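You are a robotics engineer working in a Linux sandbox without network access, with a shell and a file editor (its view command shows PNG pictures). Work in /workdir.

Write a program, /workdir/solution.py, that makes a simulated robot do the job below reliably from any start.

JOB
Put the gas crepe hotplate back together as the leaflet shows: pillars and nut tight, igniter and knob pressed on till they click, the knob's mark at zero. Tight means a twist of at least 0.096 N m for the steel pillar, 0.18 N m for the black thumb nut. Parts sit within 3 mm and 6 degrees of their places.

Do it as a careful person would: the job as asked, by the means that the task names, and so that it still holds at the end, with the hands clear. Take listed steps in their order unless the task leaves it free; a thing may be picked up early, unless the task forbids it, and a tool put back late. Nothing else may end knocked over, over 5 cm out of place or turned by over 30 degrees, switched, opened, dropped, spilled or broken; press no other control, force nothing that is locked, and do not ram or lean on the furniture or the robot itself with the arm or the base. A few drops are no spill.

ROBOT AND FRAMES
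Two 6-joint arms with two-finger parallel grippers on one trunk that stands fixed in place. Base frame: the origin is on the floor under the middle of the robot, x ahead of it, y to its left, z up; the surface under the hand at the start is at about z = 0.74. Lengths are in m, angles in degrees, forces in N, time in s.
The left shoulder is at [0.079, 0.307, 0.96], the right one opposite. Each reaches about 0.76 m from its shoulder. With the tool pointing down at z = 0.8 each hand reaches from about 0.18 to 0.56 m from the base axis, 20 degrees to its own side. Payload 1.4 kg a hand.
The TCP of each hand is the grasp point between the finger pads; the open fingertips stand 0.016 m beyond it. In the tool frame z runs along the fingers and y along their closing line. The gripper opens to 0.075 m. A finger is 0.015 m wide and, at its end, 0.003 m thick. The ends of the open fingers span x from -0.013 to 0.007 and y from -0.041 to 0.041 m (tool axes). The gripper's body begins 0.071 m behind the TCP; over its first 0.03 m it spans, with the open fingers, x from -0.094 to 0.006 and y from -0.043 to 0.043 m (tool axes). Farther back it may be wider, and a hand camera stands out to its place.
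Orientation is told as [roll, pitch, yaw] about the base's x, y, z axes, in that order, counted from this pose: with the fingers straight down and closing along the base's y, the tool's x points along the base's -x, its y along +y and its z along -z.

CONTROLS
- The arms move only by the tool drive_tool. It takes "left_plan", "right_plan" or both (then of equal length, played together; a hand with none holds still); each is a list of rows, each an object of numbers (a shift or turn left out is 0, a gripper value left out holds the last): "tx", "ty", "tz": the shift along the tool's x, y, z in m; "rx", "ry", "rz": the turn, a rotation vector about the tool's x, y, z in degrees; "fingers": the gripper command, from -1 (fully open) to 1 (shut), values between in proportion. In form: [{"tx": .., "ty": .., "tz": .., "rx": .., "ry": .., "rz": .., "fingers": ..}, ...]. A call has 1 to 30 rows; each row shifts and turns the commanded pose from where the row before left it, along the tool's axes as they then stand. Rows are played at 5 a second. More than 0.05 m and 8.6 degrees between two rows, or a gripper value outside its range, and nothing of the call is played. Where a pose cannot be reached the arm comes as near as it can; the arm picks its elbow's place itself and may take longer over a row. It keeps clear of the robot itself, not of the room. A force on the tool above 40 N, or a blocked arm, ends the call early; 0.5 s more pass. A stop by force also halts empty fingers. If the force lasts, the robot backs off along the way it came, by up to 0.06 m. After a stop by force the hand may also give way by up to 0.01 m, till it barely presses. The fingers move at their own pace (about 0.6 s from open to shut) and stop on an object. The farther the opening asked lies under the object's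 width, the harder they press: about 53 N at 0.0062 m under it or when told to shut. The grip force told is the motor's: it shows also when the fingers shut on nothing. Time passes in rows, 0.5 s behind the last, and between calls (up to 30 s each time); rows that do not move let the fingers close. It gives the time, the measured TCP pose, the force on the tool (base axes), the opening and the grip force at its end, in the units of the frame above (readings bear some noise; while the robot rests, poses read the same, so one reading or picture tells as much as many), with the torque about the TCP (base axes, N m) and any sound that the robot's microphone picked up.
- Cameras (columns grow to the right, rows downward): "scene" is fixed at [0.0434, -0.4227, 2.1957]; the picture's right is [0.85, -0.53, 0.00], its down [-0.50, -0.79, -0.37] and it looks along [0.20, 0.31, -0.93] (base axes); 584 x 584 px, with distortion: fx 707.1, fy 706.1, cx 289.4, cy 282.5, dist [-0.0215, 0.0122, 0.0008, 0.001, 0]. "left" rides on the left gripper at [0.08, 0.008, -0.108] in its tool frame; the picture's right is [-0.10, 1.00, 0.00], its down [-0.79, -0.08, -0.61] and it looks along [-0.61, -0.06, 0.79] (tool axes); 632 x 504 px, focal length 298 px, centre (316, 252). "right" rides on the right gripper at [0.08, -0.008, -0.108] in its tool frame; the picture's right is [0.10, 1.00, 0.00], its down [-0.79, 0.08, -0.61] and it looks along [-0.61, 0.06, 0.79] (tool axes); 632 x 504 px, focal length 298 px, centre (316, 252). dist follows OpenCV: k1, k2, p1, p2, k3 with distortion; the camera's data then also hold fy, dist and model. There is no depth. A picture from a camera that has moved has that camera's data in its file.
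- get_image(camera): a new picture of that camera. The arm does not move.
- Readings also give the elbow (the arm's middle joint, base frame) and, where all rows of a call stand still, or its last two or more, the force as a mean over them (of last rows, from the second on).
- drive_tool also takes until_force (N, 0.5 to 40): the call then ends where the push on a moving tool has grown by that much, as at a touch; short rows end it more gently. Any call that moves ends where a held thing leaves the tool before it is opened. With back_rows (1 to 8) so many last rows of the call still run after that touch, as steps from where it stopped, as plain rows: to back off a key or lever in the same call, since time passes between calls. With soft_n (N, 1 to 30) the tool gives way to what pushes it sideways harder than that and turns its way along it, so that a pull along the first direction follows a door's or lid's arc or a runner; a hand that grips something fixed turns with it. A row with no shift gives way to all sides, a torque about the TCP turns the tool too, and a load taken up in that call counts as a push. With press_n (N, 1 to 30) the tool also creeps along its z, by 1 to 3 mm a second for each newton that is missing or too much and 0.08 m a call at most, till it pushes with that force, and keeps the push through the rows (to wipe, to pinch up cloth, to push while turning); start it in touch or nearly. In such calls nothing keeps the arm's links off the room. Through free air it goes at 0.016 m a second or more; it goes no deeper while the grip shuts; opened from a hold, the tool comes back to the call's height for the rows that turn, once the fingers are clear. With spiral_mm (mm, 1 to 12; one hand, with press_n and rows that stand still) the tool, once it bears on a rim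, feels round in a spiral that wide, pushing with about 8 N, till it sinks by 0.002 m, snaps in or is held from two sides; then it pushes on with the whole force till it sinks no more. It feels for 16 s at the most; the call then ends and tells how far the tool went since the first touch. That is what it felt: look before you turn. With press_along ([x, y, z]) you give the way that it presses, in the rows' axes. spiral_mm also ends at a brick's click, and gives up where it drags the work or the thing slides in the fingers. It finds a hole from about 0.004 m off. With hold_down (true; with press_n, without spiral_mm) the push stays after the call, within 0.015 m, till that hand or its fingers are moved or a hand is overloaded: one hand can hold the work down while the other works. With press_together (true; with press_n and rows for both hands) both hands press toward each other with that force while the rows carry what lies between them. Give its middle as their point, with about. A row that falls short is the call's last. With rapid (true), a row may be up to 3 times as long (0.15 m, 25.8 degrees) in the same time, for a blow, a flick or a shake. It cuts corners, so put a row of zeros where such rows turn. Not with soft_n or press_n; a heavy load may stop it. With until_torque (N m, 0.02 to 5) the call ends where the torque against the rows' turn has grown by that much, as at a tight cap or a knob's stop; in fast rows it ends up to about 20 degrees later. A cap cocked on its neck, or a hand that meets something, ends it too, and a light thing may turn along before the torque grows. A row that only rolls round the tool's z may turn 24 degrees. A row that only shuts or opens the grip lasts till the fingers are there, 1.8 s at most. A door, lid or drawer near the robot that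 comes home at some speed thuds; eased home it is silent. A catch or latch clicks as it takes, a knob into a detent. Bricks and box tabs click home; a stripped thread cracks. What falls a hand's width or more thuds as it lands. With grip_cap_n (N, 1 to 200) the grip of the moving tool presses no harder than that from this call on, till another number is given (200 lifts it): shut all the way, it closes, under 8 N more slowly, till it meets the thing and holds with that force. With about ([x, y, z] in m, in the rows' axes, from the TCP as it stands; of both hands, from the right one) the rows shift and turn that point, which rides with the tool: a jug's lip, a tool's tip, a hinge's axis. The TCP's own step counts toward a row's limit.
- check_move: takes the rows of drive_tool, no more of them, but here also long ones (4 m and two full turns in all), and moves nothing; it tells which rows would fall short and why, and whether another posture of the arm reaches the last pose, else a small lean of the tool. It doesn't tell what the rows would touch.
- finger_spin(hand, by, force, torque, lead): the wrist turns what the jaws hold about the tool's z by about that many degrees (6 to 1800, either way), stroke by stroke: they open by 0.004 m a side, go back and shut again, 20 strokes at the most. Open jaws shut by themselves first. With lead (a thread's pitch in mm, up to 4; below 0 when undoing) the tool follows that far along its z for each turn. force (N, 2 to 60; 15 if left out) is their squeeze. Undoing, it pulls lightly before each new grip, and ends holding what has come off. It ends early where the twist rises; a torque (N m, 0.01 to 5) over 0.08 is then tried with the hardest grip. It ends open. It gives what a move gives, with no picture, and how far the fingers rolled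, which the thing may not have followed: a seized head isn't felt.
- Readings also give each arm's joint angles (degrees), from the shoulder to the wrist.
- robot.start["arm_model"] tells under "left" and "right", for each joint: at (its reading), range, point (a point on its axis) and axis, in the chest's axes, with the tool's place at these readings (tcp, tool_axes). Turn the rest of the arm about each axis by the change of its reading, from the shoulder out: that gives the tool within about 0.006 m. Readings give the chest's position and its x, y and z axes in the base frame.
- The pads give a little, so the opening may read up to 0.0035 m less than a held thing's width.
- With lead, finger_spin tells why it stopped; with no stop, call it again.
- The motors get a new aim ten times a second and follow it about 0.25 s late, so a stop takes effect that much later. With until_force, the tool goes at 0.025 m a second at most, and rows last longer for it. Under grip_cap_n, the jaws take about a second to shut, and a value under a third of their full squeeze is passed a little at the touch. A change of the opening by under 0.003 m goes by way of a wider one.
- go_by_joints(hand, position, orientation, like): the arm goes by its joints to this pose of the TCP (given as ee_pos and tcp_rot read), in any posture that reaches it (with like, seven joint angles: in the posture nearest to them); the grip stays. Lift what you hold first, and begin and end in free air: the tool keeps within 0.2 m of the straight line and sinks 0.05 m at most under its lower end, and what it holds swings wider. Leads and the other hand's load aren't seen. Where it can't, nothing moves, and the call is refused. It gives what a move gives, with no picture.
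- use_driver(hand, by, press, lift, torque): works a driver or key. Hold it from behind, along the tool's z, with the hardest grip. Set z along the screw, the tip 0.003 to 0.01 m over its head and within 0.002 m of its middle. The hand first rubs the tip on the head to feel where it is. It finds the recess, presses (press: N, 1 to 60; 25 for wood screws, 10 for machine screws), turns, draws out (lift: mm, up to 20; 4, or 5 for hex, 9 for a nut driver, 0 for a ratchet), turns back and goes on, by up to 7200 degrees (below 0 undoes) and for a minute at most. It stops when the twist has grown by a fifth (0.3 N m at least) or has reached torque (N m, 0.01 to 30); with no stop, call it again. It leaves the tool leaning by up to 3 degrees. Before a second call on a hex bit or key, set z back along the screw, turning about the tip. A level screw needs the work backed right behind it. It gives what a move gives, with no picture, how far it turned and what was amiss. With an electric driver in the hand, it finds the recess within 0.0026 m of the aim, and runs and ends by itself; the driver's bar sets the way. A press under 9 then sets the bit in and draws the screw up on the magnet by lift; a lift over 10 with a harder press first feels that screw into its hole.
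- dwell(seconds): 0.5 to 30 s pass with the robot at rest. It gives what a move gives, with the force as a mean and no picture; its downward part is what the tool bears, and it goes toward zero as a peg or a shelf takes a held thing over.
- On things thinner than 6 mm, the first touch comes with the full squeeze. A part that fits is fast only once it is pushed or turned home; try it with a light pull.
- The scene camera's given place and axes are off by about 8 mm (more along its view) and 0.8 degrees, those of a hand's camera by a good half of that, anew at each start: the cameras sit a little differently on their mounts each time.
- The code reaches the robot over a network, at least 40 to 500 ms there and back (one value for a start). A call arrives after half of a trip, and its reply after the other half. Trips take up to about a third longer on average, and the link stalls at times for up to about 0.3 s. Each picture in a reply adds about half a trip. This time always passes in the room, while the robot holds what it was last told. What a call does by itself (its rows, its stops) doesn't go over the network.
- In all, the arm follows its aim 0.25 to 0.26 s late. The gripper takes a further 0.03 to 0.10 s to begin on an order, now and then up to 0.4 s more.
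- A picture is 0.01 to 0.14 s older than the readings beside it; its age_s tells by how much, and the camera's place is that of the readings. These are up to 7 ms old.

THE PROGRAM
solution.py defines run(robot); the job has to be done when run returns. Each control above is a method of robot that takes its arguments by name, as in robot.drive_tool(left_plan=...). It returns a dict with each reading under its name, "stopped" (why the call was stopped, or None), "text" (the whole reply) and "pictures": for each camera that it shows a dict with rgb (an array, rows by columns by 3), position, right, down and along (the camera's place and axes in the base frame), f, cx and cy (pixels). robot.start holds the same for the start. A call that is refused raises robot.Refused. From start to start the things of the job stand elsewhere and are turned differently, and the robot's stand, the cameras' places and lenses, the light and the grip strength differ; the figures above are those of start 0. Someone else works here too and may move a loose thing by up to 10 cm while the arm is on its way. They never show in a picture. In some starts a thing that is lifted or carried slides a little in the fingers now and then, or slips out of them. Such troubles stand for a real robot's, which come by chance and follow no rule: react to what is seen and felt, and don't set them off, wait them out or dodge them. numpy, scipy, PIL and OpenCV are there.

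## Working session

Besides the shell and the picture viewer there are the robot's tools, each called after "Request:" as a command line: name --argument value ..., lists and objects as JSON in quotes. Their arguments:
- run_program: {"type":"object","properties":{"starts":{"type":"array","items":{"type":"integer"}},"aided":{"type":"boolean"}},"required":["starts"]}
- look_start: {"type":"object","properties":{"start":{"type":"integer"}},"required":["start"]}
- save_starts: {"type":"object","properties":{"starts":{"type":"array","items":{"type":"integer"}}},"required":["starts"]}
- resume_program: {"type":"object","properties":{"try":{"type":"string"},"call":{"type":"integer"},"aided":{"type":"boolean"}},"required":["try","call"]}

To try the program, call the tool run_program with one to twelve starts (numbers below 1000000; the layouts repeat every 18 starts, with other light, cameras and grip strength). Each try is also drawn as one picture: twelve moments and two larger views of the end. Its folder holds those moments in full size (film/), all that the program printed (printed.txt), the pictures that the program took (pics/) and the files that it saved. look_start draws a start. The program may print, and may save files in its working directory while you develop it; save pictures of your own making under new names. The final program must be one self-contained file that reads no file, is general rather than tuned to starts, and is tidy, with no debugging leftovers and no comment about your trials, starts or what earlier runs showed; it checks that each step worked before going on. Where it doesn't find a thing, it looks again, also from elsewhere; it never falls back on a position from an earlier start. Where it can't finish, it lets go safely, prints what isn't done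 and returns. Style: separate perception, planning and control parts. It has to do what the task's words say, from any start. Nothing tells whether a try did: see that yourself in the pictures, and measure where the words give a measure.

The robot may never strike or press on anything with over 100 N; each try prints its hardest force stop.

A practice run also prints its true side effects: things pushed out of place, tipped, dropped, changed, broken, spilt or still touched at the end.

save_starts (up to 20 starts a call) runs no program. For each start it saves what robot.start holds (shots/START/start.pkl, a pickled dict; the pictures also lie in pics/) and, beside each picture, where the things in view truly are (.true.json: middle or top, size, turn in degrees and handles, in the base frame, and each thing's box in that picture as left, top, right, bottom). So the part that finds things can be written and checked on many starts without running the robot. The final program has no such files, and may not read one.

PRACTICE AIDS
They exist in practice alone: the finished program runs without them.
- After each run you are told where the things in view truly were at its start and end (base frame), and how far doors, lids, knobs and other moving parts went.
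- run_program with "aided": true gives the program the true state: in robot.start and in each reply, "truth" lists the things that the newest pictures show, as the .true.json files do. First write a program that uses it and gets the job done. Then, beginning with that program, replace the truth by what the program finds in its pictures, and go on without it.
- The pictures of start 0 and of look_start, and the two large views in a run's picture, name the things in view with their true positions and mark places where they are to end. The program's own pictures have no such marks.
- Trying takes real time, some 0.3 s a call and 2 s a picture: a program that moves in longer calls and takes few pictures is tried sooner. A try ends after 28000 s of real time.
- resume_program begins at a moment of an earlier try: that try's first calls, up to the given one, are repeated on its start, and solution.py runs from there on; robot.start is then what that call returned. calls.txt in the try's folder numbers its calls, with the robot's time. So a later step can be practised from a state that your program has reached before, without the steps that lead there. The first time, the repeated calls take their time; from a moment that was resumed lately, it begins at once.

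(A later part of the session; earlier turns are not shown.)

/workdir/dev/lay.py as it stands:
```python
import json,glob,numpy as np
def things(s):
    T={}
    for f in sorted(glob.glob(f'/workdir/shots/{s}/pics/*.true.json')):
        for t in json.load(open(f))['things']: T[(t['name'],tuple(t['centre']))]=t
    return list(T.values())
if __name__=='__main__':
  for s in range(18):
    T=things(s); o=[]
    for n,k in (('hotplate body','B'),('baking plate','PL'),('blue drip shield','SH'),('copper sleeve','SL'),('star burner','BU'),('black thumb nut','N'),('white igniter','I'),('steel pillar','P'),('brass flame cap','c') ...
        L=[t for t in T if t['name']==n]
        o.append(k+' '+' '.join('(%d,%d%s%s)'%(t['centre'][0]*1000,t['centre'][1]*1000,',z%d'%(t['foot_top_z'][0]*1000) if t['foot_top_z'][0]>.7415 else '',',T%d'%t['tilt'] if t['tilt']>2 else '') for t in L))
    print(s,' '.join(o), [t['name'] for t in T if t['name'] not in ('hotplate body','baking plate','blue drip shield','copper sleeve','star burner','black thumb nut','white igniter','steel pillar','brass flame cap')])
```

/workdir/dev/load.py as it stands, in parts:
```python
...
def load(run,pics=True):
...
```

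```bash
cd /workdir; cat src/b_vision.py src/c_shapes.py
```

```text
# ======================================================================================
# Perception: pictures, outlines and edge fitting
# ======================================================================================

def nearest_rotation(M):
    u, _, vt = np.linalg.svd(M)
    return u @ vt


def stated_mount(hand):
    """The hand camera in its tool frame, as the robot's data state it."""
    s = SIDE[hand]
    axes = np.array([[-0.0975 * s, 0.99525, 0.0], [-0.78715, -0.0771 * s, -0.612], [-0.6091, -0.0597 * s, 0.7909]])
    return Pose([0.0798, 0.00783 * s, -0.10836 + 0.00023 * s], nearest_rotation(axes.T))


MOUNT = {hand: stated_mount(hand) for hand in HANDS}

# Pictures are held as brightness, red minus blue, and red minus green. An edge style is a
# weight for each of these, and whether the weighted value must fall from inside to outside.
CHANNELS = np.array([[1 / 3, 1 / 3, 1 / 3], [1, 0, -1], [1, -1, 0]], np.float32)
ANY_EDGE = (1.0, 0.8, 0.8, 0)
HUE_EDGE = (0.25, 1.0, 1.0, 0)
BRIGHT_EDGE = (1.0, 0.0, 0.0, 1)
DARK_EDGE = (-1.0, 0.0, 0.0, 1)
BRASS_EDGE = (-0.3, 1.0, 0.0, 1)
RED_EDGE = (-0.3, 0.0, 1.0, 1)
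BLUE_EDGE = (0.0, -1.0, 0.0, 1)
BLUE_HOLE = (0.0, 1.0, 0.0, 1)
GREY_EDGE = (0.0, -1.0, -0.5, 1)


class View:
    """One hand-camera picture with the joint readings at which it was taken."""

    def __init__(self, picture, hand, opening):
        self.hand, self.opening = hand, opening
        self.rgb = np.asarray(picture["rgb"], np.float32)
        self.height, self.width = self.rgb.shape[:2]
        self.f, self.centre = float(picture["f"]), np.array([picture["cx"], picture["cy"]], float) - 0.5
        self.image = cv2.GaussianBlur(self.rgb @ CHANNELS.T, (0, 0), 0.7)
        axes = nearest_rotation(np.array([picture["right"], picture["down"], picture["along"]], float).T)
        self.camera = Pose(picture["position"], axes)
        self.q = inverse(hand, self.camera @ MOUNT[hand].inv())
        self.clear = np.ones((self.height, self.width), np.uint8)
        self.blurred = {}

    def smooth(self, width):
        if width <= 1.5:
            return self.image
        if width not in self.blurred:
            self.blurred[width] = cv2.GaussianBlur(self.image, (0, 0), width / 3)
        return self.blurred[width]

    def pixels(self, points):
        """Pixels of points given in the camera's axes."""
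        return points[..., :2] / np.maximum(points[..., 2:], 0.01) * self.f + self.centre

    def project(self, points):
        return self.pixels((np.asarray(points, float) - self.camera.p) @ self.camera.R)

    def rays(self, uv):
        xy = (np.asarray(uv, float) - self.centre) / self.f
        return np.concatenate([xy, np.ones_like(xy[..., :1])], -1) @ self.camera.R.T

    def on_level(self, uv, z):
        """Where the rays through these pixels meet the level plane at height z."""
        d = self.rays(uv)
        return self.camera.p + d * ((z - self.camera.p[2]) / np.minimum(d[..., 2:], -1e-3))

    def shows(self, uv):
        u, v = np.rint(uv[..., 0]).astype(int), np.rint(uv[..., 1]).astype(int)
        inside = (u > 1) & (v > 1) & (u < self.width - 2) & (v < self.height - 2)
        return inside & (self.clear[np.clip(v, 0, self.height - 1), np.clip(u, 0, self.width - 1)] > 0)

    def sample(self, uv, image=None):
        flat = np.ascontiguousarray(uv, np.float32).reshape(-1, 2)
        count = len(flat)
        flat = np.pad(flat, ((0, -count % 1024 if count else 1024), (0, 0))).reshape(-1, 1024, 2)
        image = self.image if image is None else image
        values = cv2.remap(image, flat, None, cv2.INTER_LINEAR, borderMode=cv2.BORDER_REPLICATE)
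        return values.reshape(-1, *image.shape[2:])[:count].reshape(uv.shape[:-1] + image.shape[2:])

    def cover(self, points, margin=2):
        """Marks the hull of these points (camera axes) as hidden."""
        hull = cv2.convexHull(np.rint(np.clip(self.pixels(points), -3000, 3000)).astype(np.int32))
        cv2.fillConvexPoly(self.clear, hull, 0)
        cv2.polylines(self.clear, [hull], True, 0, 2 * margin + 1)


class Outline:
    """Edge samples of a shape: points, tangents, outward directions and edge styles."""

    def __init__(self, points, tangents, outward, style):
        self.points = np.asarray(points, float).reshape(-1, 3)
        self.tangents = np.broadcast_to(tangents, self.points.shape)
        self.outward = np.broadcast_to(outward, self.points.shape)
        self.style = np.broadcast_to(np.asarray(style, np.float32), (len(self.points), 4))

    def __add__(self, other):
        return Outline(*(np.concatenate(pair) for pair in zip(self.fields(), other.fields())))

    def __len__(self):
        return len(self.points)

    def fields(self):
        return self.points, self.tangents, self.outward, self.style

    def where(self, keep):
        return Outline(*(field[keep] for field in self.fields()))

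    def moved(self, pose):
        return Outline(pose.apply(self.points), self.tangents @ pose.R.T, self.outward @ pose.R.T, self.style)


def joined(outlines):
    return Outline(*(np.concatenate(fields) for fields in zip(*(o.fields() for o in outlines))))


def circle(radius, z, style, count, start=0.0, end=360.0, centre=(0.0, 0.0)):
    a = np.radians(start + (end - start) * (np.arange(count) + 0.5) / count)
    radial = np.stack([np.cos(a), np.sin(a), 0 * a], 1)
    return Outline(radial * radius + [centre[0], centre[1], z], np.cross(UP, radial), radial, style)


def segment(a, b, outward, style, count):
    a, b = np.asarray(a, float), np.asarray(b, float)
    t = (np.arange(count)[:, None] + 0.5) / count
    return Outline(a + (b - a) * t, unit(b - a), outward, style)


def polygon(corners, z, style, count):
    """A level polygon, its corners listed counter-clockwise."""
    corners = np.c_[corners, np.full(len(corners), z)]
    return joined([segment(a, b, np.cross(b - a, UP), style, count)
                   for a, b in zip(corners, np.roll(corners, -1, 0))])


def facing_arc(eye, radius, centre=(0.0, 0.0)):
    """Heading and half width of the side of an upright cylinder that the eye sees."""
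    d = eye[:2] - np.asarray(centre)
    return heading(d), math.degrees(math.acos(min(1.0, radius / max(length(d), 1e-6))))


def flanks(eye, radius, low, high, style, count, centre=(0.0, 0.0)):
    """The two straight silhouette lines of an upright cylinder."""
    toward, half = facing_arc(eye, radius, centre)
    lines = []
    for n in (bearing(toward - half), bearing(toward + half)):
        foot = n * radius + [centre[0], centre[1], 0]
        lines.append(segment(foot + UP * low, foot + UP * high, n, style, count))
    return joined(lines)


def rod(eye, a, b, radius, style, count):
    """The two silhouette lines of a thin round rod from a to b."""
    a, b = np.asarray(a, float), np.asarray(b, float)
    n = unit(np.cross(b - a, eye - a))
    return joined([segment(a + n * s * radius, b + n * s * radius, n * s, style, count) for s in (-1, 1)])


def edge_normals(view, outline):
    """Pixels and outward picture normals of an outline given in the camera's axes."""
    uv = view.pixels(outline.points)
    along = unit(view.pixels(outline.points + outline.tangents * 1e-4) - uv)
    normal = along[..., ::-1] * [1, -1]
    out = view.pixels(outline.points + unit(outline.outward) * 1e-4) - uv
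    return uv, normal * np.where((normal * out).sum(-1, keepdims=True) < 0, -1, 1)


def edge_strength(step, style):
    """Strength of colour steps (inside minus outside) for each sample's style."""
    weighted = step * style[..., :3]
    return np.where(style[..., 3] > 0, np.maximum(weighted.sum(-1), 0), np.sqrt((weighted ** 2).sum(-1)))


class Edges:
    """Edges found in a view beside the samples of an outline."""

    def __init__(self, view, outline, to_camera, reach):
        seen = outline.moved(to_camera)
        uv, normal = edge_normals(view, seen)
        keep = view.shows(uv) & (seen.points[:, 2] > 0.02)
        uv, normal, style = uv[keep], normal[keep], outline.style[keep]
        steps = np.arange(-reach - 1, reach + 1.01, 0.5)
        line = uv[:, None] + normal[:, None] * steps[:, None]
        side = (normal[:, ::-1] * [1, -1])[:, None] * 1.2
        profile = (view.sample(line) + view.sample(line + side) + view.sample(line - side)) / 3
        strength = edge_strength(profile[:, :-2] - profile[:, 2:], style[:, None]) * view.shows(line[:, 1:-1])
        inner = strength[:, 1:-1]
        peaks = inner * (inner >= strength[:, :-2]) * (inner >= strength[:, 2:])
        best = np.argmax(peaks * np.exp(-0.7 * (steps[2:-2] / reach) ** 2), 1)
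        rows = np.arange(len(uv))
        before, at, after = (strength[rows, best + k] for k in range(3))
        offset = steps[2:-2][best] + 0.25 * np.clip((before - after) / np.minimum(before - 2 * at + after, -1e-6), -1, 1)
        self.view, self.kept = view, keep
        self.points, self.normal = outline.points[keep], normal
        self.found = uv + normal * offset[:, None]
        self.weight = np.clip((peaks[rows, best] - 1.5) / 5.0, 0, 1)

    def misses(self, to_camera):
        return ((self.view.pixels(to_camera.apply(self.points)) - self.found) * self.normal).sum(1)

    def support(self, to_camera, within=1.0):
        """How many samples lie on a clear edge."""
        return float((self.weight * (np.abs(self.misses(to_camera)) < within)).sum())


def fit_edges(sights, x, mean, spread, reaches, noise=0.6):
    """Fits parameters x so that outlines lie on the edges of their views.

    A sight is (view, outline for an eye, camera-from-shape pose for parameters). The prior is
    mean and spread. Returns the parameters, the information of the edges alone, and the number
    of samples that agree and that were in sight."""
    x, spread = np.array(x, float), np.asarray(spread, float)
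    prior = np.diag(1 / spread ** 2)
    for reach in reaches:
        found = [(Edges(view, outline(place(x).inv().p), place(x), reach), place) for view, outline, place in sights]
        weight = np.concatenate([edges.weight for edges, _ in found])

        def misses(at):
            return np.concatenate([edges.misses(place(at)) for edges, place in found])

        r = misses(x)
        J = np.stack([(misses(x + step) - r) / 0.01 for step in np.eye(len(x)) * 0.01], 1)
        dx = np.zeros(len(x))
        for scale in np.geomspace(reach / 1.5, max(reach / 6, 0.45), 6):
            w = weight / (1 + ((r + J @ dx) / scale) ** 2) ** 2 / max(noise, scale) ** 2
            information = J.T @ (J * w[:, None])
            dx = -np.linalg.solve(information + prior, J.T @ (w * r) + prior @ (x - mean))
        x = x + dx
    agree = sum(edges.support(place(x)) for edges, place in found)
    return x, information, agree, len(weight)


def edge_score(view, uv, normal, style, width, full):
    """For each sample, 0 to 1: is there an edge within about width pixels? NaN where hidden."""
    image = view.smooth(width)
    step = view.sample(uv - normal * width, image) - view.sample(uv + normal * width, image)
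    return np.where(view.shows(uv), np.minimum(edge_strength(step, style) / full, 1), np.nan)


def placement_scores(view, outline, poses, width, unseen=0.3, full=14.0):
    """Mean edge score of an outline at each of many camera-from-shape poses."""
    R, p = np.array([pose.R for pose in poses]), np.array([pose.p for pose in poses])
    seen = SimpleNamespace(points=outline.points @ R.transpose(0, 2, 1) + p[:, None],
                           tangents=outline.tangents @ R.transpose(0, 2, 1),
                           outward=outline.outward @ R.transpose(0, 2, 1))
    uv, normal = edge_normals(view, seen)
    return np.nan_to_num(edge_score(view, uv, normal, outline.style, width, full), nan=unseen).mean(1)

# ======================================================================================
# Perception: the shapes of the gripper and of the hotplate's body
# ======================================================================================

# The body's frame stands on the table under the centre post; its x points away from the red box.
PAN_RADIUS, PAN_WALL, PAN_FLOOR, PAN_RIM = 0.116, 0.1102, 0.040, 0.070
STUD_CIRCLE, STUD_TOP, PIN_TOP = 0.097, 0.050, 0.052
STUD_HEADINGS, PIN_HEADING = (0, 120, 240), 180
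HEX_TOP, POST_TOP = 0.080, 0.094
BOX_FRONT, BOX_HALF_WIDTH, BOX_TOP = 0.1779, 0.036, 0.040
SPINDLE, SPINDLE_TOP = (-0.150, 0.0), 0.0535
YELLOW_ON_RED = (0.0, 1.0, -1.0, 1)


def finger_outline(opening):
    """Silhouette of both fingers in the tool frame."""
    heights = np.array([10, 0, -10, -20, -35, -50]) / 1000
    thickness = np.array([3.47, 4.74, 6.04, 9.45, 14.75, 19.92]) / 1000
    parts = []
    for s in (-1, 1):
        y = s * (opening / 2 + 0.00108)
        parts.append(segment((-0.0221, y, 0.0013), (-0.0472, y, -0.0377), (0, -s, 0), ANY_EDGE, 14))
        outer = np.c_[0.0057 - 0.057 * heights, y + s * thickness, heights - 0.0027]
        parts += [segment(a, b, (0, s, 0), ANY_EDGE, 4) for a, b in zip(outer, outer[1:])]
        parts.append(segment((0.0027, y + s * 0.0006, 0.0193), (0.0027, y + s * 0.0014, 0.0193),
                             UP, (-1, -0.5, 0, 1), 2))
    return joined(parts)


def cover_gripper(view, mount, margin=3):
    to_camera = mount.inv()
    for s in (-1, 1):
        y = view.opening / 2
        tip = [(0.003, 0, 0.02), (0.003, 0.004, 0.02), (-0.012, 0, 0.016)]
        waist = [(0.007, 0.0075, -0.013), (0.007, 0, -0.013), (-0.033, 0, -0.013)]
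        root = [(0.009, 0.022, -0.053), (0.011, 0.023, -0.075), (0.011, 0, -0.075), (-0.07, 0, -0.07)]
        for piece in (tip + waist, waist + root):
            view.cover(to_camera.apply([(x, s * (y + d), z) for x, d, z in piece]), margin)
    view.cover(to_camera.apply(list(itertools.product((0.013, -0.09), (-0.066, 0.066), (-0.066, -0.12)))), margin)


def pan_hides(points, eye):
    """Which points (body frame) the pan's wall hides from the eye."""
    t = (PAN_RIM - points[:, 2]) / np.maximum(eye[2] - points[:, 2], 1e-3)
    crossing = np.linalg.norm((points + (eye - points) * t[:, None])[:, :2], axis=1)
    inside = np.linalg.norm(points[:, :2], axis=1) < PAN_RADIUS - 0.001
    return (points[:, 2] < PAN_RIM - 0.001) & np.where(inside, crossing > PAN_WALL, crossing < PAN_RADIUS + 0.003)


def rim_outline():
    return circle(PAN_RADIUS, PAN_RIM, HUE_EDGE, 120)


def pan_outline(eye, bare):
    """The round features of the body; the post and the floor's edge only while the pan is bare."""
    parts, toward = [rim_outline()], heading(eye)
    if bare:
        parts.append(circle(PAN_WALL, 0.0404, BRIGHT_EDGE, 24, toward + 125, toward + 235))
        if length(eye[:2]) > 0.03:
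            parts += [flanks(eye, 0.006, 0.043, 0.058, BRASS_EDGE, 5), flanks(eye, 0.0027, 0.087, 0.092, BRASS_EDGE, 2),
                      circle(0.006, 0.0404, BRASS_EDGE, 5, toward - 60, toward + 60),
                      circle(0.0024, 0.0938, BRASS_EDGE, 4, toward + 120, toward + 240)]
    outline = joined(parts)
    return outline.where(~pan_hides(outline.points, eye))


def box_outline(eye):
    """The red box with its white marks and the knob's spindle."""
    ring = circle(1.0, 0.0, BRIGHT_EDGE, 10)
    oval = [0.0047, 0.0033, 1.0]
    parts = [polygon([(-0.1567, -0.0273), (-0.1505, -0.0323), (-0.1367, -0.0273), (-0.1505, -0.0223)], BOX_TOP, BRIGHT_EDGE, 3),
             polygon([(-0.1553, 0.0272), (-0.1512, 0.0242), (-0.1436, 0.0272), (-0.1512, 0.0302)], BOX_TOP, BRIGHT_EDGE, 2),
             Outline(ring.points * oval + [-0.1736, 0, BOX_TOP], unit(ring.tangents * oval), ring.outward, BRIGHT_EDGE)]
    if eye[0] > -BOX_FRONT:
        parts.append(segment((-BOX_FRONT, -0.032, BOX_TOP), (-BOX_FRONT, 0.032, BOX_TOP), (-1, 0, 0), RED_EDGE, 12))
    for s in (-1, 1):
        if eye[1] * s < BOX_HALF_WIDTH - 0.005:
            y = s * BOX_HALF_WIDTH
            parts.append(segment((-0.174, y, BOX_TOP), (-0.13, y, BOX_TOP), (0, s, 0), RED_EDGE, 10))
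    toward = heading(eye[:2] - SPINDLE)
    parts += [flanks(eye, 0.0033, 0.047, 0.052, YELLOW_ON_RED, 2, SPINDLE),
              circle(0.0033, SPINDLE_TOP, YELLOW_ON_RED, 5, toward + 110, toward + 250, SPINDLE)]
    outline = joined(parts)
    return outline.where(~pan_hides(outline.points, eye))


def red_patches(view, table):
    """Middles of the patches of the box's red in this view, at the height of the box."""
    r, g, b = np.moveaxis(cv2.GaussianBlur(view.rgb, (0, 0), 1.5) + 4, -1, 0)
    red = ((r > 1.55 * g) & (r - g > 18) & (g - b < 0.3 * (r - g)) & (view.clear > 0)).astype(np.uint8)
    count, labels = cv2.connectedComponents(cv2.morphologyEx(red, cv2.MORPH_OPEN, np.ones((5, 5), np.uint8)))
    for label in range(1, count):
        v, u = np.nonzero(labels == label)
        spots = view.on_level(np.c_[u, v], table + 0.03)
        depth = (spots - view.camera.p) @ view.camera.R[:, 2]
        if ((depth / view.f) ** 2).sum() > 0.0012 and depth.max() < 0.9:
            yield np.median(spots, 0)


def find_body(views, table):
    """A rough pose of the body: a red patch with the pan's rim beside it. None if there is none."""
    best, best_score = None, 0.4
    for view in views:
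        for patch in red_patches(view, table):
            poses = [Pose([*(patch + bearing(yaw) * away + bearing(yaw + 90) * aside)[:2], table], rot_z(yaw))
                     for yaw in range(-40, 41, 10) for away in np.arange(0.12, 0.175, 0.006) for aside in np.arange(-0.015, 0.016, 0.006)]
            rim = circle(PAN_RADIUS, PAN_RIM, GREY_EDGE, 60)
            scores = placement_scores(view, rim, [view.camera.inv() @ pose for pose in poses], 4)
            if scores.max() > best_score:
                centre = poses[int(np.argmax(scores))].p
                best, best_score = Pose(centre, rot_z(heading(centre - patch))), scores.max()
    return best
```

```bash
cd /workdir; cat src/d_calib.py; cat dev/ed.py dev/pv.py dev/lg.py dev/replay.py dev/common.py; ls runs | tail -30
```

```text
# ======================================================================================
# Perception: calibration of arms and cameras, and the pose of the hotplate's body
# ======================================================================================

NOMINAL_TABLE = 0.74
ARM_SPREAD = [0.7, 0.4, 0.5, 2.2, 2.2, 2.5, 6.0, 3.0, 0.2, 0.2]
MOUNT_SPREAD = [4.0, 3.0, 5.0, 0.4, 0.4, 0.3]
PICTURE_SPREAD = np.array([0.55, 0.6, 0.4, 0.11, 0.11, 0.12])


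class Calibration:
    """Least-squares estimate of each arm's errors and camera mount, of the table's
    height, and of the body's place. The body gets new unknowns whenever it may have moved.
    Lengths in the state are in mm, angles in degrees."""

    SLOT = {"left": 0, "right": 16}
    TABLE = 32

    def __init__(self):
        self.x = np.zeros(33)
        self.terms = []
        self.covariance = None
        self.body_slot = None
        self.bare = True
        spread = np.r_[ARM_SPREAD, MOUNT_SPREAD, ARM_SPREAD, MOUNT_SPREAD, 2.0]
        self.add(np.arange(33), lambda x: x / spread)

    def add(self, slots, residual):
        self.terms.append(SimpleNamespace(slots=np.asarray(slots), residual=residual, J=None, r=None))
        self.solve()

    def solve(self, afresh=False):
        """One Gauss-Newton step; terms keep their linearisation unless afresh."""
        H, b = np.zeros((len(self.x),) * 2), np.zeros(len(self.x))
        for term in self.terms:
            x = self.x[term.slots]
            if term.J is None or afresh:
                r = term.residual(x)
                term.J = np.stack([(term.residual(x + d) - r) / 0.01 for d in np.eye(len(x)) * 0.01], 1)
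                term.r = r - term.J @ x
            H[np.ix_(term.slots, term.slots)] += term.J.T @ term.J
            b[term.slots] += term.J.T @ term.r
        self.covariance = np.linalg.inv(H)
        self.x = -self.covariance @ b

    def arm_state(self, hand):
        return self.x[self.SLOT[hand]:self.SLOT[hand] + 16]

    def linkage(self, hand, drift=Pose()):
        return Linkage(hand, self.arm_state(hand)[:10], drift)

    def mount(self, hand):
        return MOUNT[hand].nudged(self.arm_state(hand)[10:])

    @property
    def table(self):
        return NOMINAL_TABLE + self.x[self.TABLE] / 1000

    @staticmethod
    def body_pose(table, place):
        return Pose([place[0] / 1000, place[1] / 1000, NOMINAL_TABLE + table / 1000], rot_z(place[2]))

    @property
    def body(self):
        return self.body_pose(self.x[self.TABLE], self.x[self.body_slot:self.body_slot + 3])

    def put_body(self, pose, shift, turn):
        """The body now stands near this pose, within shift mm and turn degrees."""
        mean = np.array([pose.p[0] * 1000, pose.p[1] * 1000, pose.yaw])
        self.body_slot = len(self.x)
        self.x = np.r_[self.x, mean]
        self.add(self.body_slot + np.arange(3), lambda x: (x - mean) / [shift, shift, turn])

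    def loosen_body(self, shift, turn):
        """The body may have been nudged by about shift mm and turn degrees."""
        old, self.body_slot = self.body_slot, len(self.x)
        self.x = np.r_[self.x, self.x[old:old + 3]]
        self.add(np.r_[old:old + 3, self.body_slot:self.body_slot + 3],
                 lambda x: (x[3:] - x[:3]) / [shift, shift, turn])

    def place_view(self, view):
        """Gives the view its calibrated camera pose and masks the gripper."""
        view.mount = self.mount(view.hand)
        view.camera = self.linkage(view.hand).pose(view.q) @ view.mount
        view.clear[:] = 1
        cover_gripper(view, view.mount)
        return view

    def learn_mount(self, views):
        """Measures where the camera sits from the fingers' outline in views of one empty hand."""
        hand = views[0].hand
        for view in views:
            view.clear[:] = 1
        sights = [(view, lambda eye, w=view.opening: finger_outline(w), lambda x: MOUNT[hand].nudged(x).inv())
                  for view in views]
        guesses = [[x, y, z, 0, 0, 0] for x, y, z in itertools.product((-4, 4), (-3, 3), (-6, 6))]
        fits = [fit_edges(sights[:2], guess, 0, MOUNT_SPREAD, (16, 10, 6, 4, 2)) for guess in guesses]
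        x, information, agree, count = fit_edges(sights, max(fits, key=lambda f: f[2])[0], 0, MOUNT_SPREAD, (4, 3, 2))
        if agree > 0.6 * count:
            weights = self.weights(information, np.array([0.6, 0.4, 0.6, 0.3, 0.3, 0.2]))
            self.add(self.SLOT[hand] + np.arange(10, 16), lambda mount: weights @ (mount - x))
        for view in views:
            self.place_view(view)
        return agree > 0.6 * count

    @staticmethod
    def weights(information, noise):
        covariance = np.linalg.inv(information + np.eye(6) * 1e-4) + np.diag(noise ** 2)
        return np.linalg.cholesky(np.linalg.inv(covariance)).T

    def view_slots(self, hand):
        return np.r_[self.SLOT[hand]:self.SLOT[hand] + 16, self.TABLE, self.body_slot:self.body_slot + 3]

    def camera_on_body(self, hand, q, x):
        """The camera in the body's frame, drawn back to the stated TCP so that turns pivot there."""
        camera = Linkage(hand, x[:10]).pose(q) @ MOUNT[hand].nudged(x[10:16])
        return self.body_pose(x[16], x[17:]).inv() @ camera @ MOUNT[hand].inv()

    def expectation(self, view):
        """Where the view's camera should be on the body, and the covariance of that."""
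        slots = self.view_slots(view.hand)
        x = self.x[slots]
        expected = self.camera_on_body(view.hand, view.q, x)
        J = np.stack([self.camera_on_body(view.hand, view.q, x + d).minus(expected) / 0.01
                      for d in np.eye(len(x)) * 0.01], 1)
        return expected, J @ self.covariance[np.ix_(slots, slots)] @ J.T + np.diag(PICTURE_SPREAD ** 2)

    def sight_body(self, view, learn=True, slack=0.0):
        """Fits the body in a view and corrects the view's camera pose. Tells whether it fitted.

        Slack is an extra uncertainty, in mm and half as many degrees, as under a load."""
        hand = view.hand
        expected, covariance = self.expectation(view)
        root = np.linalg.cholesky(covariance + np.diag([1, 1, 1, 0.25, 0.25, 0.25]) * slack ** 2)

        def place(z):
            return (expected.nudged(root @ z) @ MOUNT[hand]).inv()

        def pan(eye):
            return pan_outline(eye, self.bare)

        def whole(eye):
            return pan(eye) + box_outline(eye)

        z, unit_spread = np.zeros(6), np.full(6, 1.5)
        rim = rim_outline().points[::10]
        doubt = max(np.abs(view.pixels(place(d).apply(rim)) - view.pixels(place(z).apply(rim))).mean() for d in np.eye(6))
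        if doubt > 2.0:
            z = self.search_body(view, place, pan, doubt)
        z, information, agree, count = fit_edges([(view, whole, place)], z, 0, unit_spread, (4, 3, 2, 2), 0.5)
        if agree < max(25, 0.45 * count) or length(z) > 7:
            return False
        measured = expected.nudged(root @ z)
        if learn:
            inverse_root = np.linalg.inv(root)
            weights = self.weights(inverse_root.T @ information @ inverse_root, PICTURE_SPREAD)
            q = view.q
            self.add(self.view_slots(hand), lambda x: weights @ self.camera_on_body(hand, q, x).minus(measured))
        view.camera = self.body @ measured @ MOUNT[hand]
        return True

    @staticmethod
    def search_body(view, place, pan, doubt):
        """A wide search: first the round pan, then its turn from the red box."""
        guesses = np.random.default_rng(0).normal(size=(int(np.clip(doubt ** 2 * 6, 100, 2500)), 6)) * 1.3
        eye = place(np.zeros(6)).inv().p
        width = 4 if doubt > 6 else 2
        scores = placement_scores(view, pan(eye) + box_outline(eye), [place(z) for z in guesses], width)
        reaches = (12, 8, 5, 3) if doubt > 6 else (6, 4, 3)
        fits = [fit_edges([(view, pan, place)], guesses[i], 0, np.full(6, 1.5), reaches) for i in np.argsort(-scores)[:4]]
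        z, information = max(fits, key=lambda f: f[2] - 0.2 * f[0] @ f[0])[:2]
        loosest = np.linalg.eigh(information)[1][:, 0]
        turns = [z + loosest * (t - z @ loosest) for t in np.linspace(-4, 4, 81)]
        box = box_outline(place(z).inv().p)
        scores = placement_scores(view, box, [place(t) for t in turns], 1.5) - np.linspace(-4, 4, 81) ** 2 * 0.004
        return turns[int(np.argmax(scores))]

def sub(f,a,b,n=1):
    s=open('/workdir/src/'+f).read(); assert a in s,(f,a); open('/workdir/src/'+f,'w').write(s.replace(a,b,n))
def cut(f,a,b,new):
    """replace from marker a up to (not including) marker b (None: end of file)"""
    s=open('/workdir/src/'+f).read(); i=s.index(a); j=len(s) if b is None else s.index(b,i+1); open('/workdir/src/'+f,'w').write(s[:i]+new+s[j:])
import sys,glob,cv2,numpy as np
# pv.py cols scale run:k[:x0,y0,x1,y1] ...
cols,sc=int(sys.argv[1]),float(sys.argv[2]); ims=[]
for a in sys.argv[3:]:
    p=a.split(':'); d=sorted(glob.glob('/workdir/runs/*_start'+p[0]) if '_' not in p[0] else glob.glob('/workdir/runs/'+p[0]))[-1]
    for k in p[1].split(','):
        im=cv2.imread(d+'/dbg/%03d.jpg'%int(k))
        if len(p)>2: x0,y0,x1,y1=map(int,p[2].split(',')); im=im[2*y0:2*y1,2*x0:2*x1]
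        im=cv2.resize(im,None,fx=sc/2,fy=sc/2,interpolation=cv2.INTER_AREA); cv2.putText(im,p[0]+':'+k,(3,14),0,.5,(0,255,255),1); ims.append(im)
h=max(i.shape[0] for i in ims);w=max(i.shape[1] for i in ims)
ims=[np.pad(i,((0,h-i.shape[0]),(0,w-i.shape[1]),(0,0))) for i in ims]
while len(ims)%cols: ims.append(ims[0]*0)
cv2.imwrite('/workdir/view/a.png',np.vstack([np.hstack(ims[i:i+cols]) for i in range(0,len(ims),cols)]))
import sys
from load import *
L=load(sys.argv[1],False); a,b=map(int,sys.argv[2].split('-')); h=sys.argv[3]
for n,name,kw,r,t in L:
    if a<=n<=b and name=='drive_tool':
        rows=kw.get(h+'_plan')
        if rows: print(n,'%.1f'%r['time_s'],len(rows),'q',r[h+'_joint angles'],'F',r[h+'_wrist_force'],r[h+'_moment'],'w %.1f'%(1000*r[h+'_width']),(r['stopped'] or '')[:60],r.get('heard',''))
import sys,os,glob,time
def replay(run,upto=10**9,src=None):
    d=glob.glob('/workdir/runs/'+run)[0]; G={'__name__':'x'}
    exec(compile(open(src or d+'/solution.py').read(),'sol','exec'),G)
    class Stop(BaseException): pass
    class Fake:
        start={}; Refused=type('Refused',(Exception,),{})
        def __getattr__(s,n):
            def f(**k): raise Stop()
            return f
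    os.makedirs('/tmp/rp',exist_ok=True); os.chdir('/tmp/rp')
    import pickle
    n=0
    with open(d+'/log.pkl','rb') as f:
        while True:
            try: n=pickle.load(f)[0]
            except Exception: break
    robot=G['DBG'].robot=G['Rec'](Fake(),d+'/log.pkl',min(n,upto)); G['DBG'].f=open('trace.txt','w')
    job=G['Job'](robot)
    try: job.work()
    except (Stop,Exception) as e: print('ended',repr(e),robot.n)
    return G,job
import sys,glob
for _f in ['head.py']+sorted(x.split('/')[-1] for x in glob.glob('/workdir/src/[a-y]_*.py')):
    exec(compile(open('/workdir/src/'+_f).read(),'/workdir/src/'+_f,'exec'))
from load import load
np.set_printoptions(precision=4,suppress=True,linewidth=170)
def views(run):
    V=[];w={'left':.075,'right':.075}
    for n,name,kw,r,t in load(run):
        for h in HANDS: w[h]=r.get(h+'_width',w[h])
        if name!='get_image' or kw['camera']=='scene': continue
        h=kw['camera']; v=View(r['pictures'][h],h,w[h]); v.n=n; v.truth=r.get('truth'); V.append(v)
    return V
def draw(v,items,s=2,box=None):
    im=cv2.resize(v.rgb.astype(np.uint8),None,fx=s,fy=s,interpolation=cv2.INTER_CUBIC)
    for uv,col in items:
        for u in np.reshape(uv,(-1,2)):
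            if np.abs(u).max()<3000: cv2.circle(im,tuple(np.rint(((u+.5)*s-.5)*8).astype(int)),8,col,-1,cv2.LINE_AA,3)
    if box is not None: im=im[int(box[1]*s):int(box[3]*s),int(box[0]*s):int(box[2]*s)]
    return im
def tile(ims,cols,path='/workdir/view/a.png'):
    h=max(i.shape[0] for i in ims);w=max(i.shape[1] for i in ims)
    ims=[np.pad(i,((0,h-i.shape[0]),(0,w-i.shape[1]),(0,0))) for i in ims]
    while len(ims)%cols: ims.append(ims[0]*0)
    cv2.imwrite(path,np.vstack([np.hstack(ims[i:i+cols]) for i in range(0,len(ims),cols)])[...,::-1])
def ortho_img(v,pose,x0,x1,y0,y1,z,res=.00025):
    """top view: rows = +x downward, cols = +y"""
    X,Y=np.meshgrid(np.arange(x0,x1,res),np.arange(y0,y1,res),indexing='ij')
    return v.sample(v.project(pose.apply(np.stack([X,Y,0*X+z],-1))),v.rgb).astype(np.uint8)
def plot(curves,xr,yr,size=200):
    im=np.full((size,size,3),255,np.uint8); f=lambda x,y:np.c_[(np.array(x)-xr[0])/(xr[1]-xr[0])*size,(yr[1]-np.array(y))/(yr[1]-yr[0])*size].astype(np.int32)
    cv2.rectangle(im,(0,0),(size-1,size-1),(0,0,0))
    for x,y,c in curves: cv2.polylines(im,[f(x,y)],False,c,1,cv2.LINE_AA)
    return im
def calibrated(run,hands=('left',),count=5):
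    V=views(run); C=Calibration(); first=True
    for h in hands:
        W=[v for v in V if v.hand==h][:count]; C.learn_mount(W)
        if first: C.put_body(Pose(find_red_box(W[0],C.table)+[.145,0,0]),15,6); first=False
        for v in W: C.place_view(v); C.sight_body(v); C.solve(True)
    return C
def find_red_box(v,t): return max(red_patches(v,t),key=lambda p:-abs(p[1]))
013_start0
015_start36
015_start38
015_start39
015_start41
015_start43
015_start44
015_start45
015_start48
015_start49
015_start50
015_start51
015_start52
016_start55
016_start58
016_start60
016_start64
016_start65
016_start71
017_start73
017_start76
017_start83
018_start100
018_start101
018_start107
018_start90
018_start91
018_start94
018_start95
018_start96
```

View /workdir/start0/pics/000_scene.png

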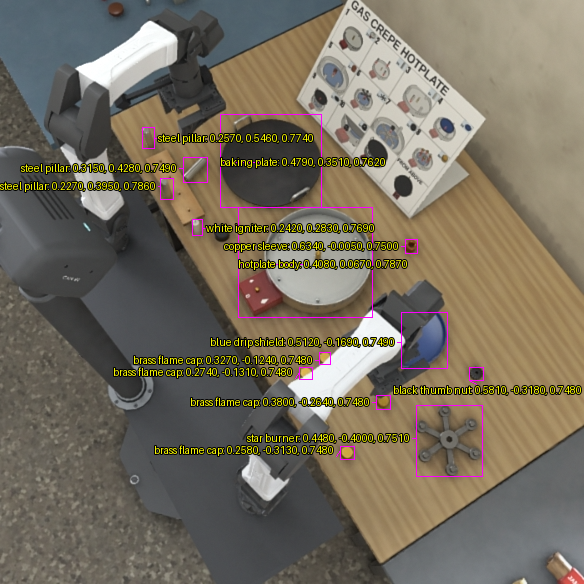

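```bash
cd /workdir; ls start0 start0/pics runs/018_start90 view | head -60; cat runs/018_start90/trace.txt | cut -c1-170 | tail -75
```

```text
runs/018_start90:
calls.txt
dbg
film
film.png
found.pkl
log.pkl
pics
printed.txt
solution.py
trace.txt

start0:
pics

start0/pics:
000_left.json
000_left.png
000_right.json
000_right.png
000_scene.json
000_scene.png

view:
a.png
b.png
m0.png
m1.png
m2.png
97 263s lower -6.0 [ 2.2  1.  -1.3  0.1 -0.4 -0.3]  
101 270s watch 0.99/77 [ 0.3 -0.   0.5  0.2 -0.6 -0. ] tru [-1.3  0.3  0.5] T0 Y-89 z40 #6
101 270s == copper sleeve right True cost 4.0 lean 44 [641.   -5.6 739.9] 
103 278s watch 1.00/48 [ 1.2  0.8  0.3  0.  -0.  -0. ] tru [1.5 1.9 0.3] T0 Y78 z0 #7
105 283s watch 1.00/46 [-0.2  0.2  0.3  0.  -0.  -0. ] tru [1.3 2.1 0.6] T0 Y78 z0 #8
106 289s down [-0.5  0.4 -0.2  0.  -0.  -0.1] 
107 292s grip 23.9 15.7 
108 292s in hand 0.92/26 [ 2.  -0.2  0.5  0.  -0.7 -0. ] #9
109 296s lifted [ -3.5  -1.7 -10.7  -0.4   1.    0. ] [2.4, 0.3, -1.5] 
111 303s in hand 1.00/26 [-0.2 -0.   0.1  0.3  0.4 -0. ] #10
111 303s sight True drift [-0.3 -0.2 -0.7 -0.1 -0.  -0. ] part [-2.8 -0.6 73.1 -0.3  0.8  0.1] tru [ 0.8 -0.2 -0.9] T1 Y46 z116 
113 308s in hand 1.00/26 [-0.  0. -0. -0. -0.  0.] #11
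113 308s sight True drift [-0.9  0.7 -0.3 -0.1  0.1 -0. ] part [-0.7  0.9 59.5 -0.1  0.1  0. ] tru [ 1.8  0.2 -0.5] T1 Y45 z102 
114 313s over [0. 0. 0.] [-0.5  0.1 55.9 -0.1  0.1  0. ] 
115 316s lower 45.9 [ 0.9 -0.2 49.8  0.4 -0.3  0. ]  
116 319s lower 35.9 [ 0.6  0.3 40.1  0.4 -0.3  0. ]  
117 322s lower 25.9 [ 1.6  0.3 29.8  0.4 -0.5 -0. ]  
118 325s lower 15.9 [ 2.1  0.8 20.2  0.4 -0.3  0. ]  
119 329s lower 5.9 [ 2.   0.5  9.9  0.3 -0.2 -0.2]  
120 332s lower -4.1 [ 2.3  0.5  1.3  0.4 -0.3 -0.1]  
121 334s lower -6.0 [ 2.5  0.6  1.   0.4 -0.4 -0.1]  
125 342s watch 0.95/42 [ 0.8  0.5  2.2 -0.1  0.   0. ] tru [-0.7 -0.1  0.2] T0 Y45 z44 #12
125 342s == star burner right True cost 0.2 lean 10 [ 453.9 -400.5  739.9] 
127 351s watch 0.77/238 [-0.5 -1.6 -0.3 -0.  -0.   0. ] tru [-1.4 -0.4 -0.8] T0 Y-59 z0 #13
129 356s watch 0.78/229 [-0.   0.1 -0.2 -0.  -0.  -0. ] tru [-1.4 -0.2 -1. ] T0 Y-59 z0 #14
130 362s down [-0.  -0.4  1.1 -0.2 -0.1  0.1] 
131 364s grip 39.7 42.3 
131 364s !! a star burner is not where it was 
140 384s search star burner 0.13 [ 454.8 -401.6  739.9] 0.0 0.7221520346718134 
140 384s == star burner right True cost 0.2 lean 10 [ 454.8 -401.6  739.9] 
142 392s watch 0.78/235 [-1.3 -0.2 -0.3  0.  -0.   0.1] tru [-1.3 -0.1 -0.8] T0 Y-59 z0 #15
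144 398s watch 0.78/227 [-0.3 -0.  -0.2 -0.1 -0.  -0.1] tru [-1.6 -0.1 -1.1] T0 Y-59 z0 #16
146 407s down [-0.4  0.5 -0.8  0.1 -0.   0.1] 
147 409s grip 39.7 42.2 
147 409s !! a star burner is not where it was 
156 429s search star burner 0.13 [ 454.4 -401.4  739.9] 0.0 0.7099721884113293 
156 429s == star burner right True cost 0.2 lean 10 [ 454.4 -401.4  739.9] 
158 438s watch 0.80/235 [-0.8 -0.3 -0.4 -0.  -0.  -0. ] tru [-1.2  0.  -0.9] T0 Y-59 z0 #17
160 443s watch 0.77/229 [-0.3 -0.1 -0.2 -0.  -0.  -0. ] tru [-1.5 -0.1 -1.1] T0 Y-59 z0 #18
161 449s down [ 1.  -0.2  0.4 -0.1 -0.   0. ] 
162 451s grip 39.9 42.5 
162 451s !! a star burner is not where it was 
171 471s search star burner 0.13 [ 454.8 -402.2  739.9] 0.0 0.7457914468965067 
171 471s == star burner right True cost 0.2 lean 10 [ 454.8 -402.2  739.9] 
173 480s watch 0.79/236 [-1.   0.  -0.3 -0.  -0.   0.1] tru [-1.9 -0.4 -0.8] T0 Y-59 z0 #19
175 485s watch 0.76/229 [-0.1  0.1 -0.3 -0.   0.   0. ] tru [-2.  -0.4 -1.1] T0 Y-59 z0 #20
177 495s down [-0.1  0.4 -0.1  0.1  0.   0.1] 
178 497s grip 39.5 42.8 
178 497s !! a star burner is not where it was 
187 518s search star burner 0.13 [ 455.1 -402.2  739.9] 0.0 0.7474681808283785 
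187 518s == star burner right True cost 0.2 lean 10 [ 455.1 -402.2  739.9] 
189 527s watch 0.79/236 [-1.1  0.1 -0.3 -0.  -0.   0.1] tru [-1.7 -0.4 -0.8] T0 Y-59 z0 #21
191 532s watch 0.80/229 [-0.2 -0.3 -0.3 -0.  -0.1 -0. ] tru [-1.9 -0.7 -1.1] T0 Y-59 z0 #22
193 542s down [-0.1  0.5 -0.5  0.  -0.1 -0. ] 
194 544s grip 39.5 41.7 
194 544s !! a star burner is not where it was 
203 565s search star burner 0.13 [ 455.1 -401.9  739.9] 0.0 0.6799532307953383 
203 565s == star burner right True cost 0.2 lean 10 [ 455.1 -401.9  739.9] 
205 574s watch 0.79/236 [-0.9 -0.7 -0.4 -0.  -0.  -0. ] tru [-1.6 -0.9 -0.9] T0 Y-59 z0 #23
207 580s watch 0.79/229 [-0.2  0.3 -0.1 -0.  -0.  -0. ] tru [-1.8 -0.5 -1.1] T0 Y-59 z0 #24
208 587s down [ 0.4 -0.8  1.3 -0.1  0.  -0.1] 
209 589s grip 39.3 42.1 
209 589s !! a star burner is not where it was 
218 610s search star burner 0.13 [ 455.5 -402.4  739.9] 0.0 0.7179758263976543 
218 610s Traceback (most recent call last):
  File "solution.py", line 2190, in run
    try: job.work(); print('done',robot.t)
         ~~~~~~~~^^
  File "solution.py", line 2120, in work
    self.mount(kind, seat)
    ~~~~~~~~~~^^^^^^^^^^^^
  File "solution.py", line 2112, in mount
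    raise Setback(f"a {kind.name} could not be mounted")
<run_path>.Setback: a star burner could not be mounted
 
```

```bash
cd /workdir; for s in 96 100 101 107; do echo "--- $s"; grep -n "==\|!!\|burner" runs/018_start$s/trace.txt | cut -c1-120 | head -12; done; cat dev/load.py; cat dev/data.py dev/layouts.py
```

```text
--- 96
2:71 118s == steel pillar left True cost 0.1 lean 0 [211.9 500.9 741.2] 
17:94 215s == steel pillar left True cost 0.0 lean 0 [286.9 553.9 753.2] 
32:116 278s == steel pillar left True cost 0.0 lean 0 [228.  582.1 741.2] 
47:137 339s == baking plate left True cost 0.9 lean 18 [476.6 489.3 741.2] 
62:158 398s == gas knob left True cost 0.9 lean 10 [283.5 348.7 741.2] 
--- 100
2:75 178s == blue drip shield right True cost 1.1 lean 8 [ 542.7 -179.2  740.5] 
22:102 289s == copper sleeve right True cost 3.1 lean 37 [ 682.6 -261.6  740.5] 
42:129 376s == star burner right True cost 1.2 lean 20 [ 349.4 -442.5  740.5] 
86:180 544s !! not seen 
87:180 544s == black thumb nut right True cost 1.8 lean 30 [ 390.2 -304.7  740.5] 
138:241 734s !! not seen 
141:244 745s !! a black thumb nut is not where it was 
160:313 992s !! the left arm stopped: stopped in row 7 (left hand): the held thing left the tool; the commanded pose is 
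165:326 1034s !! the left arm stopped: stopped in row 10 (left hand): the held thing left the tool; the commanded pose i
170:340 1082s !! the left arm stopped: stopped in row 10 (left hand): the held thing left the tool; the commanded pose i
175:353 1125s !! the left arm stopped: stopped in row 12 (left hand): the held thing left the tool; the commanded pose i
180:365 1169s !! the left arm stopped: stopped in row 11 (left hand): the held thing left the tool; the commanded pose i
--- 101
2:66 124s == blue drip shield right True cost 1.1 lean 8 [ 584.7 -178.9  741.2] 
22:93 213s == copper sleeve right True cost 1.4 lean 10 [ 389.5 -136.8  741.2] 
24:95 224s !! a copper sleeve is not where it was 
26:104 247s == copper sleeve right True cost 1.4 lean 10 [ 428.5 -184.   741.2] 
58:146 383s == star burner right True cost 0.2 lean 10 [ 350.3 -342.8  741.2] 
76:169 454s !! not seen 
77:169 454s == black thumb nut right True cost 3.7 lean 44 [ 713.9 -166.6  741.2] 
113:212 583s !! not seen 
129:266 788s !! the left arm stopped: stopped in row 9 (left hand): the held thing left the tool; the commanded pose is 
134:279 834s !! the left arm stopped: stopped in row 9 (left hand): the held thing left the tool; the commanded pose is 
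139:292 880s !! the left arm stopped: stopped in row 10 (left hand): the held thing left the tool; the commanded pose is
144:304 923s !! the left arm stopped: stopped in row 12 (left hand): the held thing left the tool; the commanded pose is
--- 107
2:82 167s == blue drip shield right True cost 1.1 lean 8 [ 622.2 -349.3  742.3] 
5:86 207s !! a blue drip shield is not where it was 
7:95 230s == blue drip shield right True cost 1.1 lean 8 [ 620.4 -440.9  742.3] 
27:124 314s == copper sleeve right True cost 5.2 lean 50 [ 718.  -517.9  742.3] 
47:150 388s == star burner right True cost 0.2 lean 10 [ 427.6 -523.7  742.3] 
64:176 468s !! not seen 
65:176 468s !! no black thumb nut is within reach 
import pickle,cv2,glob,numpy as np
def load(run,pics=True):
    p=sorted(glob.glob(f'/workdir/runs/{run}/log.pkl') or glob.glob(f'/workdir/runs/{run}*/log.pkl'))[0]; out=[]
    with open(p,'rb') as f:
        while True:
            try: n,name,kw,r,t=pickle.load(f)
            except Exception: break
            if pics:
                for c in r['pictures'].values(): c['rgb']=cv2.imdecode(c['rgb'],1)
            out.append((n,name,kw,r,t))
    return out
from common import *
import pickle,os
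from lay import things as shot_things
RUNS=[36,38,39,41,43,44,45,48,49,50,51,52]
def survey_data(s,run='015'):
    name=f'{run}_start{s}'; V=views(name); f=f'/workdir/runs/{name}/cams.pkl'
    if not os.path.exists(f):
        C=Calibration(); out={}
        for h in HANDS:
            W=[v for v in V if v.hand==h][:5]; C.learn_mount(W)
            if C.body_slot is None: C.put_body(find_body(W[:2],C.table),15,6)
            for v in W: ok=C.sight_body(C.place_view(v)); C.solve(True); out[v.n]=ok
        print(s,out.values())
        for v in V:
            C.place_view(v)
        pickle.dump(([(v.camera.p,v.camera.R,v.mount.p,v.mount.R) for v in V],C.body.p,C.body.R),open(f,'wb'))
    cams,bp,bR=pickle.load(open(f,'rb'))
    for v,(p,R,mp,mR) in zip(V,cams): v.camera=Pose(p,R); v.mount=Pose(mp,mR); cover_gripper(v,v.mount)
    T={(t['name'],tuple(np.round(t['centre'],2))):t for t in shot_things(s%18)}
    TT=[]
    for t in list(T.values())+[t for v in V for t in (v.truth or [])]:
        if not any(u['name']==t['name'] and length(np.subtract(u['centre'],t['centre']))<.005 for u in TT): TT.append(t)
    return V,Pose(bp,bR),TT
if __name__=='__main__':
    ims=[]
    for s in RUNS:
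        V,b,T=survey_data(s)
        X,Y=np.meshgrid(np.arange(-.33,.4,.002),np.arange(-.65,.62,.002),indexing='ij'); P=b.apply(np.stack([X,Y,0*X],-1))
        st=[]
        for v in V:
            uv=v.project(P); im=v.sample(uv,v.rgb); ok=v.shows(uv)&(length(v.camera.p-b.p)<2)&(np.linalg.norm(P-v.camera.p,axis=-1)<.55); im[~ok]=np.nan; st.append(im)
        st=np.array(st); w=np.array([np.linalg.norm(P-v.camera.p,axis=-1)/(v.camera.p[2]-b.p[2]) for v in V]); w[np.isnan(st[...,0])]=99
        m=np.nan_to_num(np.take_along_axis(st,w.argmin(0)[None,...,None],0)[0]).astype(np.uint8); ims.append(m)
    tile(ims,3)
from common import *
import pickle,glob
from lay import things as shot_things
KN={k.name:k for k in set(INVENTORY)}
def layout(n):
    f=[g for g in sorted(glob.glob('/workdir/runs/01[56]_start*/found.pkl')) if int(g.split('start')[1].split('/')[0])%18==n][0]
    d=pickle.load(open(f,'rb')); return Pose(d[0],d[1]),[Thing(KN[t[0]],Pose(t[1],t[2])) for t in d[2]],d
if __name__=='__main__':
    for n in (1,4,6,10,11,17):
        b,F,d=layout(n); T=shot_things(n); tb=[t for t in T if t['name']=='hotplate body'][0]
        Rt=rot_z(tb['yaw']+90); G=b@Pose(np.r_[tb['centre'][:2],.74]+Rt@[.0185,0,0],Rt).inv()
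        print(n,' '.join('%s %.2f[%.0f]'%(f.kind.name.split()[-1][:3],t[3],1000*min([length(G.apply(u['centre'])-f.middle) for u in T if u['name']==f.kind.name],default=-.001)) for f,t in zip(F,d[2])))
```

```bash
cd /workdir/dev; cat > q1.py <<'E'
from load import *
import numpy as np
for s in (96,100,101,107):
    L=load('018_start%d'%s,False); last=None; print('---',s)
    for n,name,kw,r,t in L:
        T=r.get('truth') or []
        B=[t for t in T if t['name']=='hotplate body']; U=[t for t in T if t['name']=='star burner']
        if B and U:
            cur=(round(U[0]['yaw']-B[0]['yaw'],1),round(U[0]['foot_top_z'][0]*1000-740),round(U[0]['tilt'],1))
            if cur!=last: print(n,round(r['time_s']),cur,B[0]['yaw'],np.round((np.array(U[0]['centre'])-B[0]['centre'])*1000,1)); last=cur
print(U[0])
E
python3 q1.py
```

```text
--- 96
0 0 (128.0, 0, 0) -93.0 [-157. -418.  -36.]
--- 100
0 0 (-11.0, 0, 0) -91.0 [-137. -493.  -36.]
135 400 (-1.0, 0, 0) -91.0 [-139. -494.  -36.]
137 405 (-1.0, 16, 1) -91.0 [-137. -492.  -19.]
138 413 (250.0, 93, 4) -91.0 [ 11. -12.  61.]
139 416 (250.0, 95, 4) -91.0 [ 11. -11.  63.]
141 422 (249.0, 87, 2) -91.0 [19. -3. 53.]
142 426 (249.0, 95, 1) -91.0 [19. -3. 61.]
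144 432 (249.0, 103, 1) -91.0 [25.  2. 68.]
145 436 (249.0, 93, 1) -91.0 [21.  0. 58.]
146 440 (249.0, 83, 2) -91.0 [18. -3. 49.]
147 443 (249.0, 76, 1) -91.0 [21.  0. 41.]
148 446 (249.0, 67, 1) -91.0 [20. -1. 32.]
149 449 (249.0, 63, 1) -91.0 [20. -1. 28.]
152 458 (250.0, 98, 0) -91.0 [18.  2. 62.]
154 464 (249.0, 94, 1) -91.0 [21.  0. 59.]
155 468 (249.0, 82, 1) -91.0 [21. -1. 47.]
156 470 (249.0, 77, 1) -91.0 [22.  0. 42.]
157 474 (249.0, 68, 1) -91.0 [20. -1. 33.]
158 477 (249.0, 63, 1) -91.0 [20. -1. 28.]
160 483 (250.0, 95, 0) -91.0 [18.  1. 59.]Traceback (most recent call last):
  File "/workdir/dev/q1.py", line 10, in <module>
    if cur!=last: print(n,round(r['time_s']),cur,B[0]['yaw'],np.round((np.array(U[0]['centre'])-B[0]['centre'])*1000,1)); last=cur
                                ~^^^^^^^^^^
KeyError: 'time_s'
```

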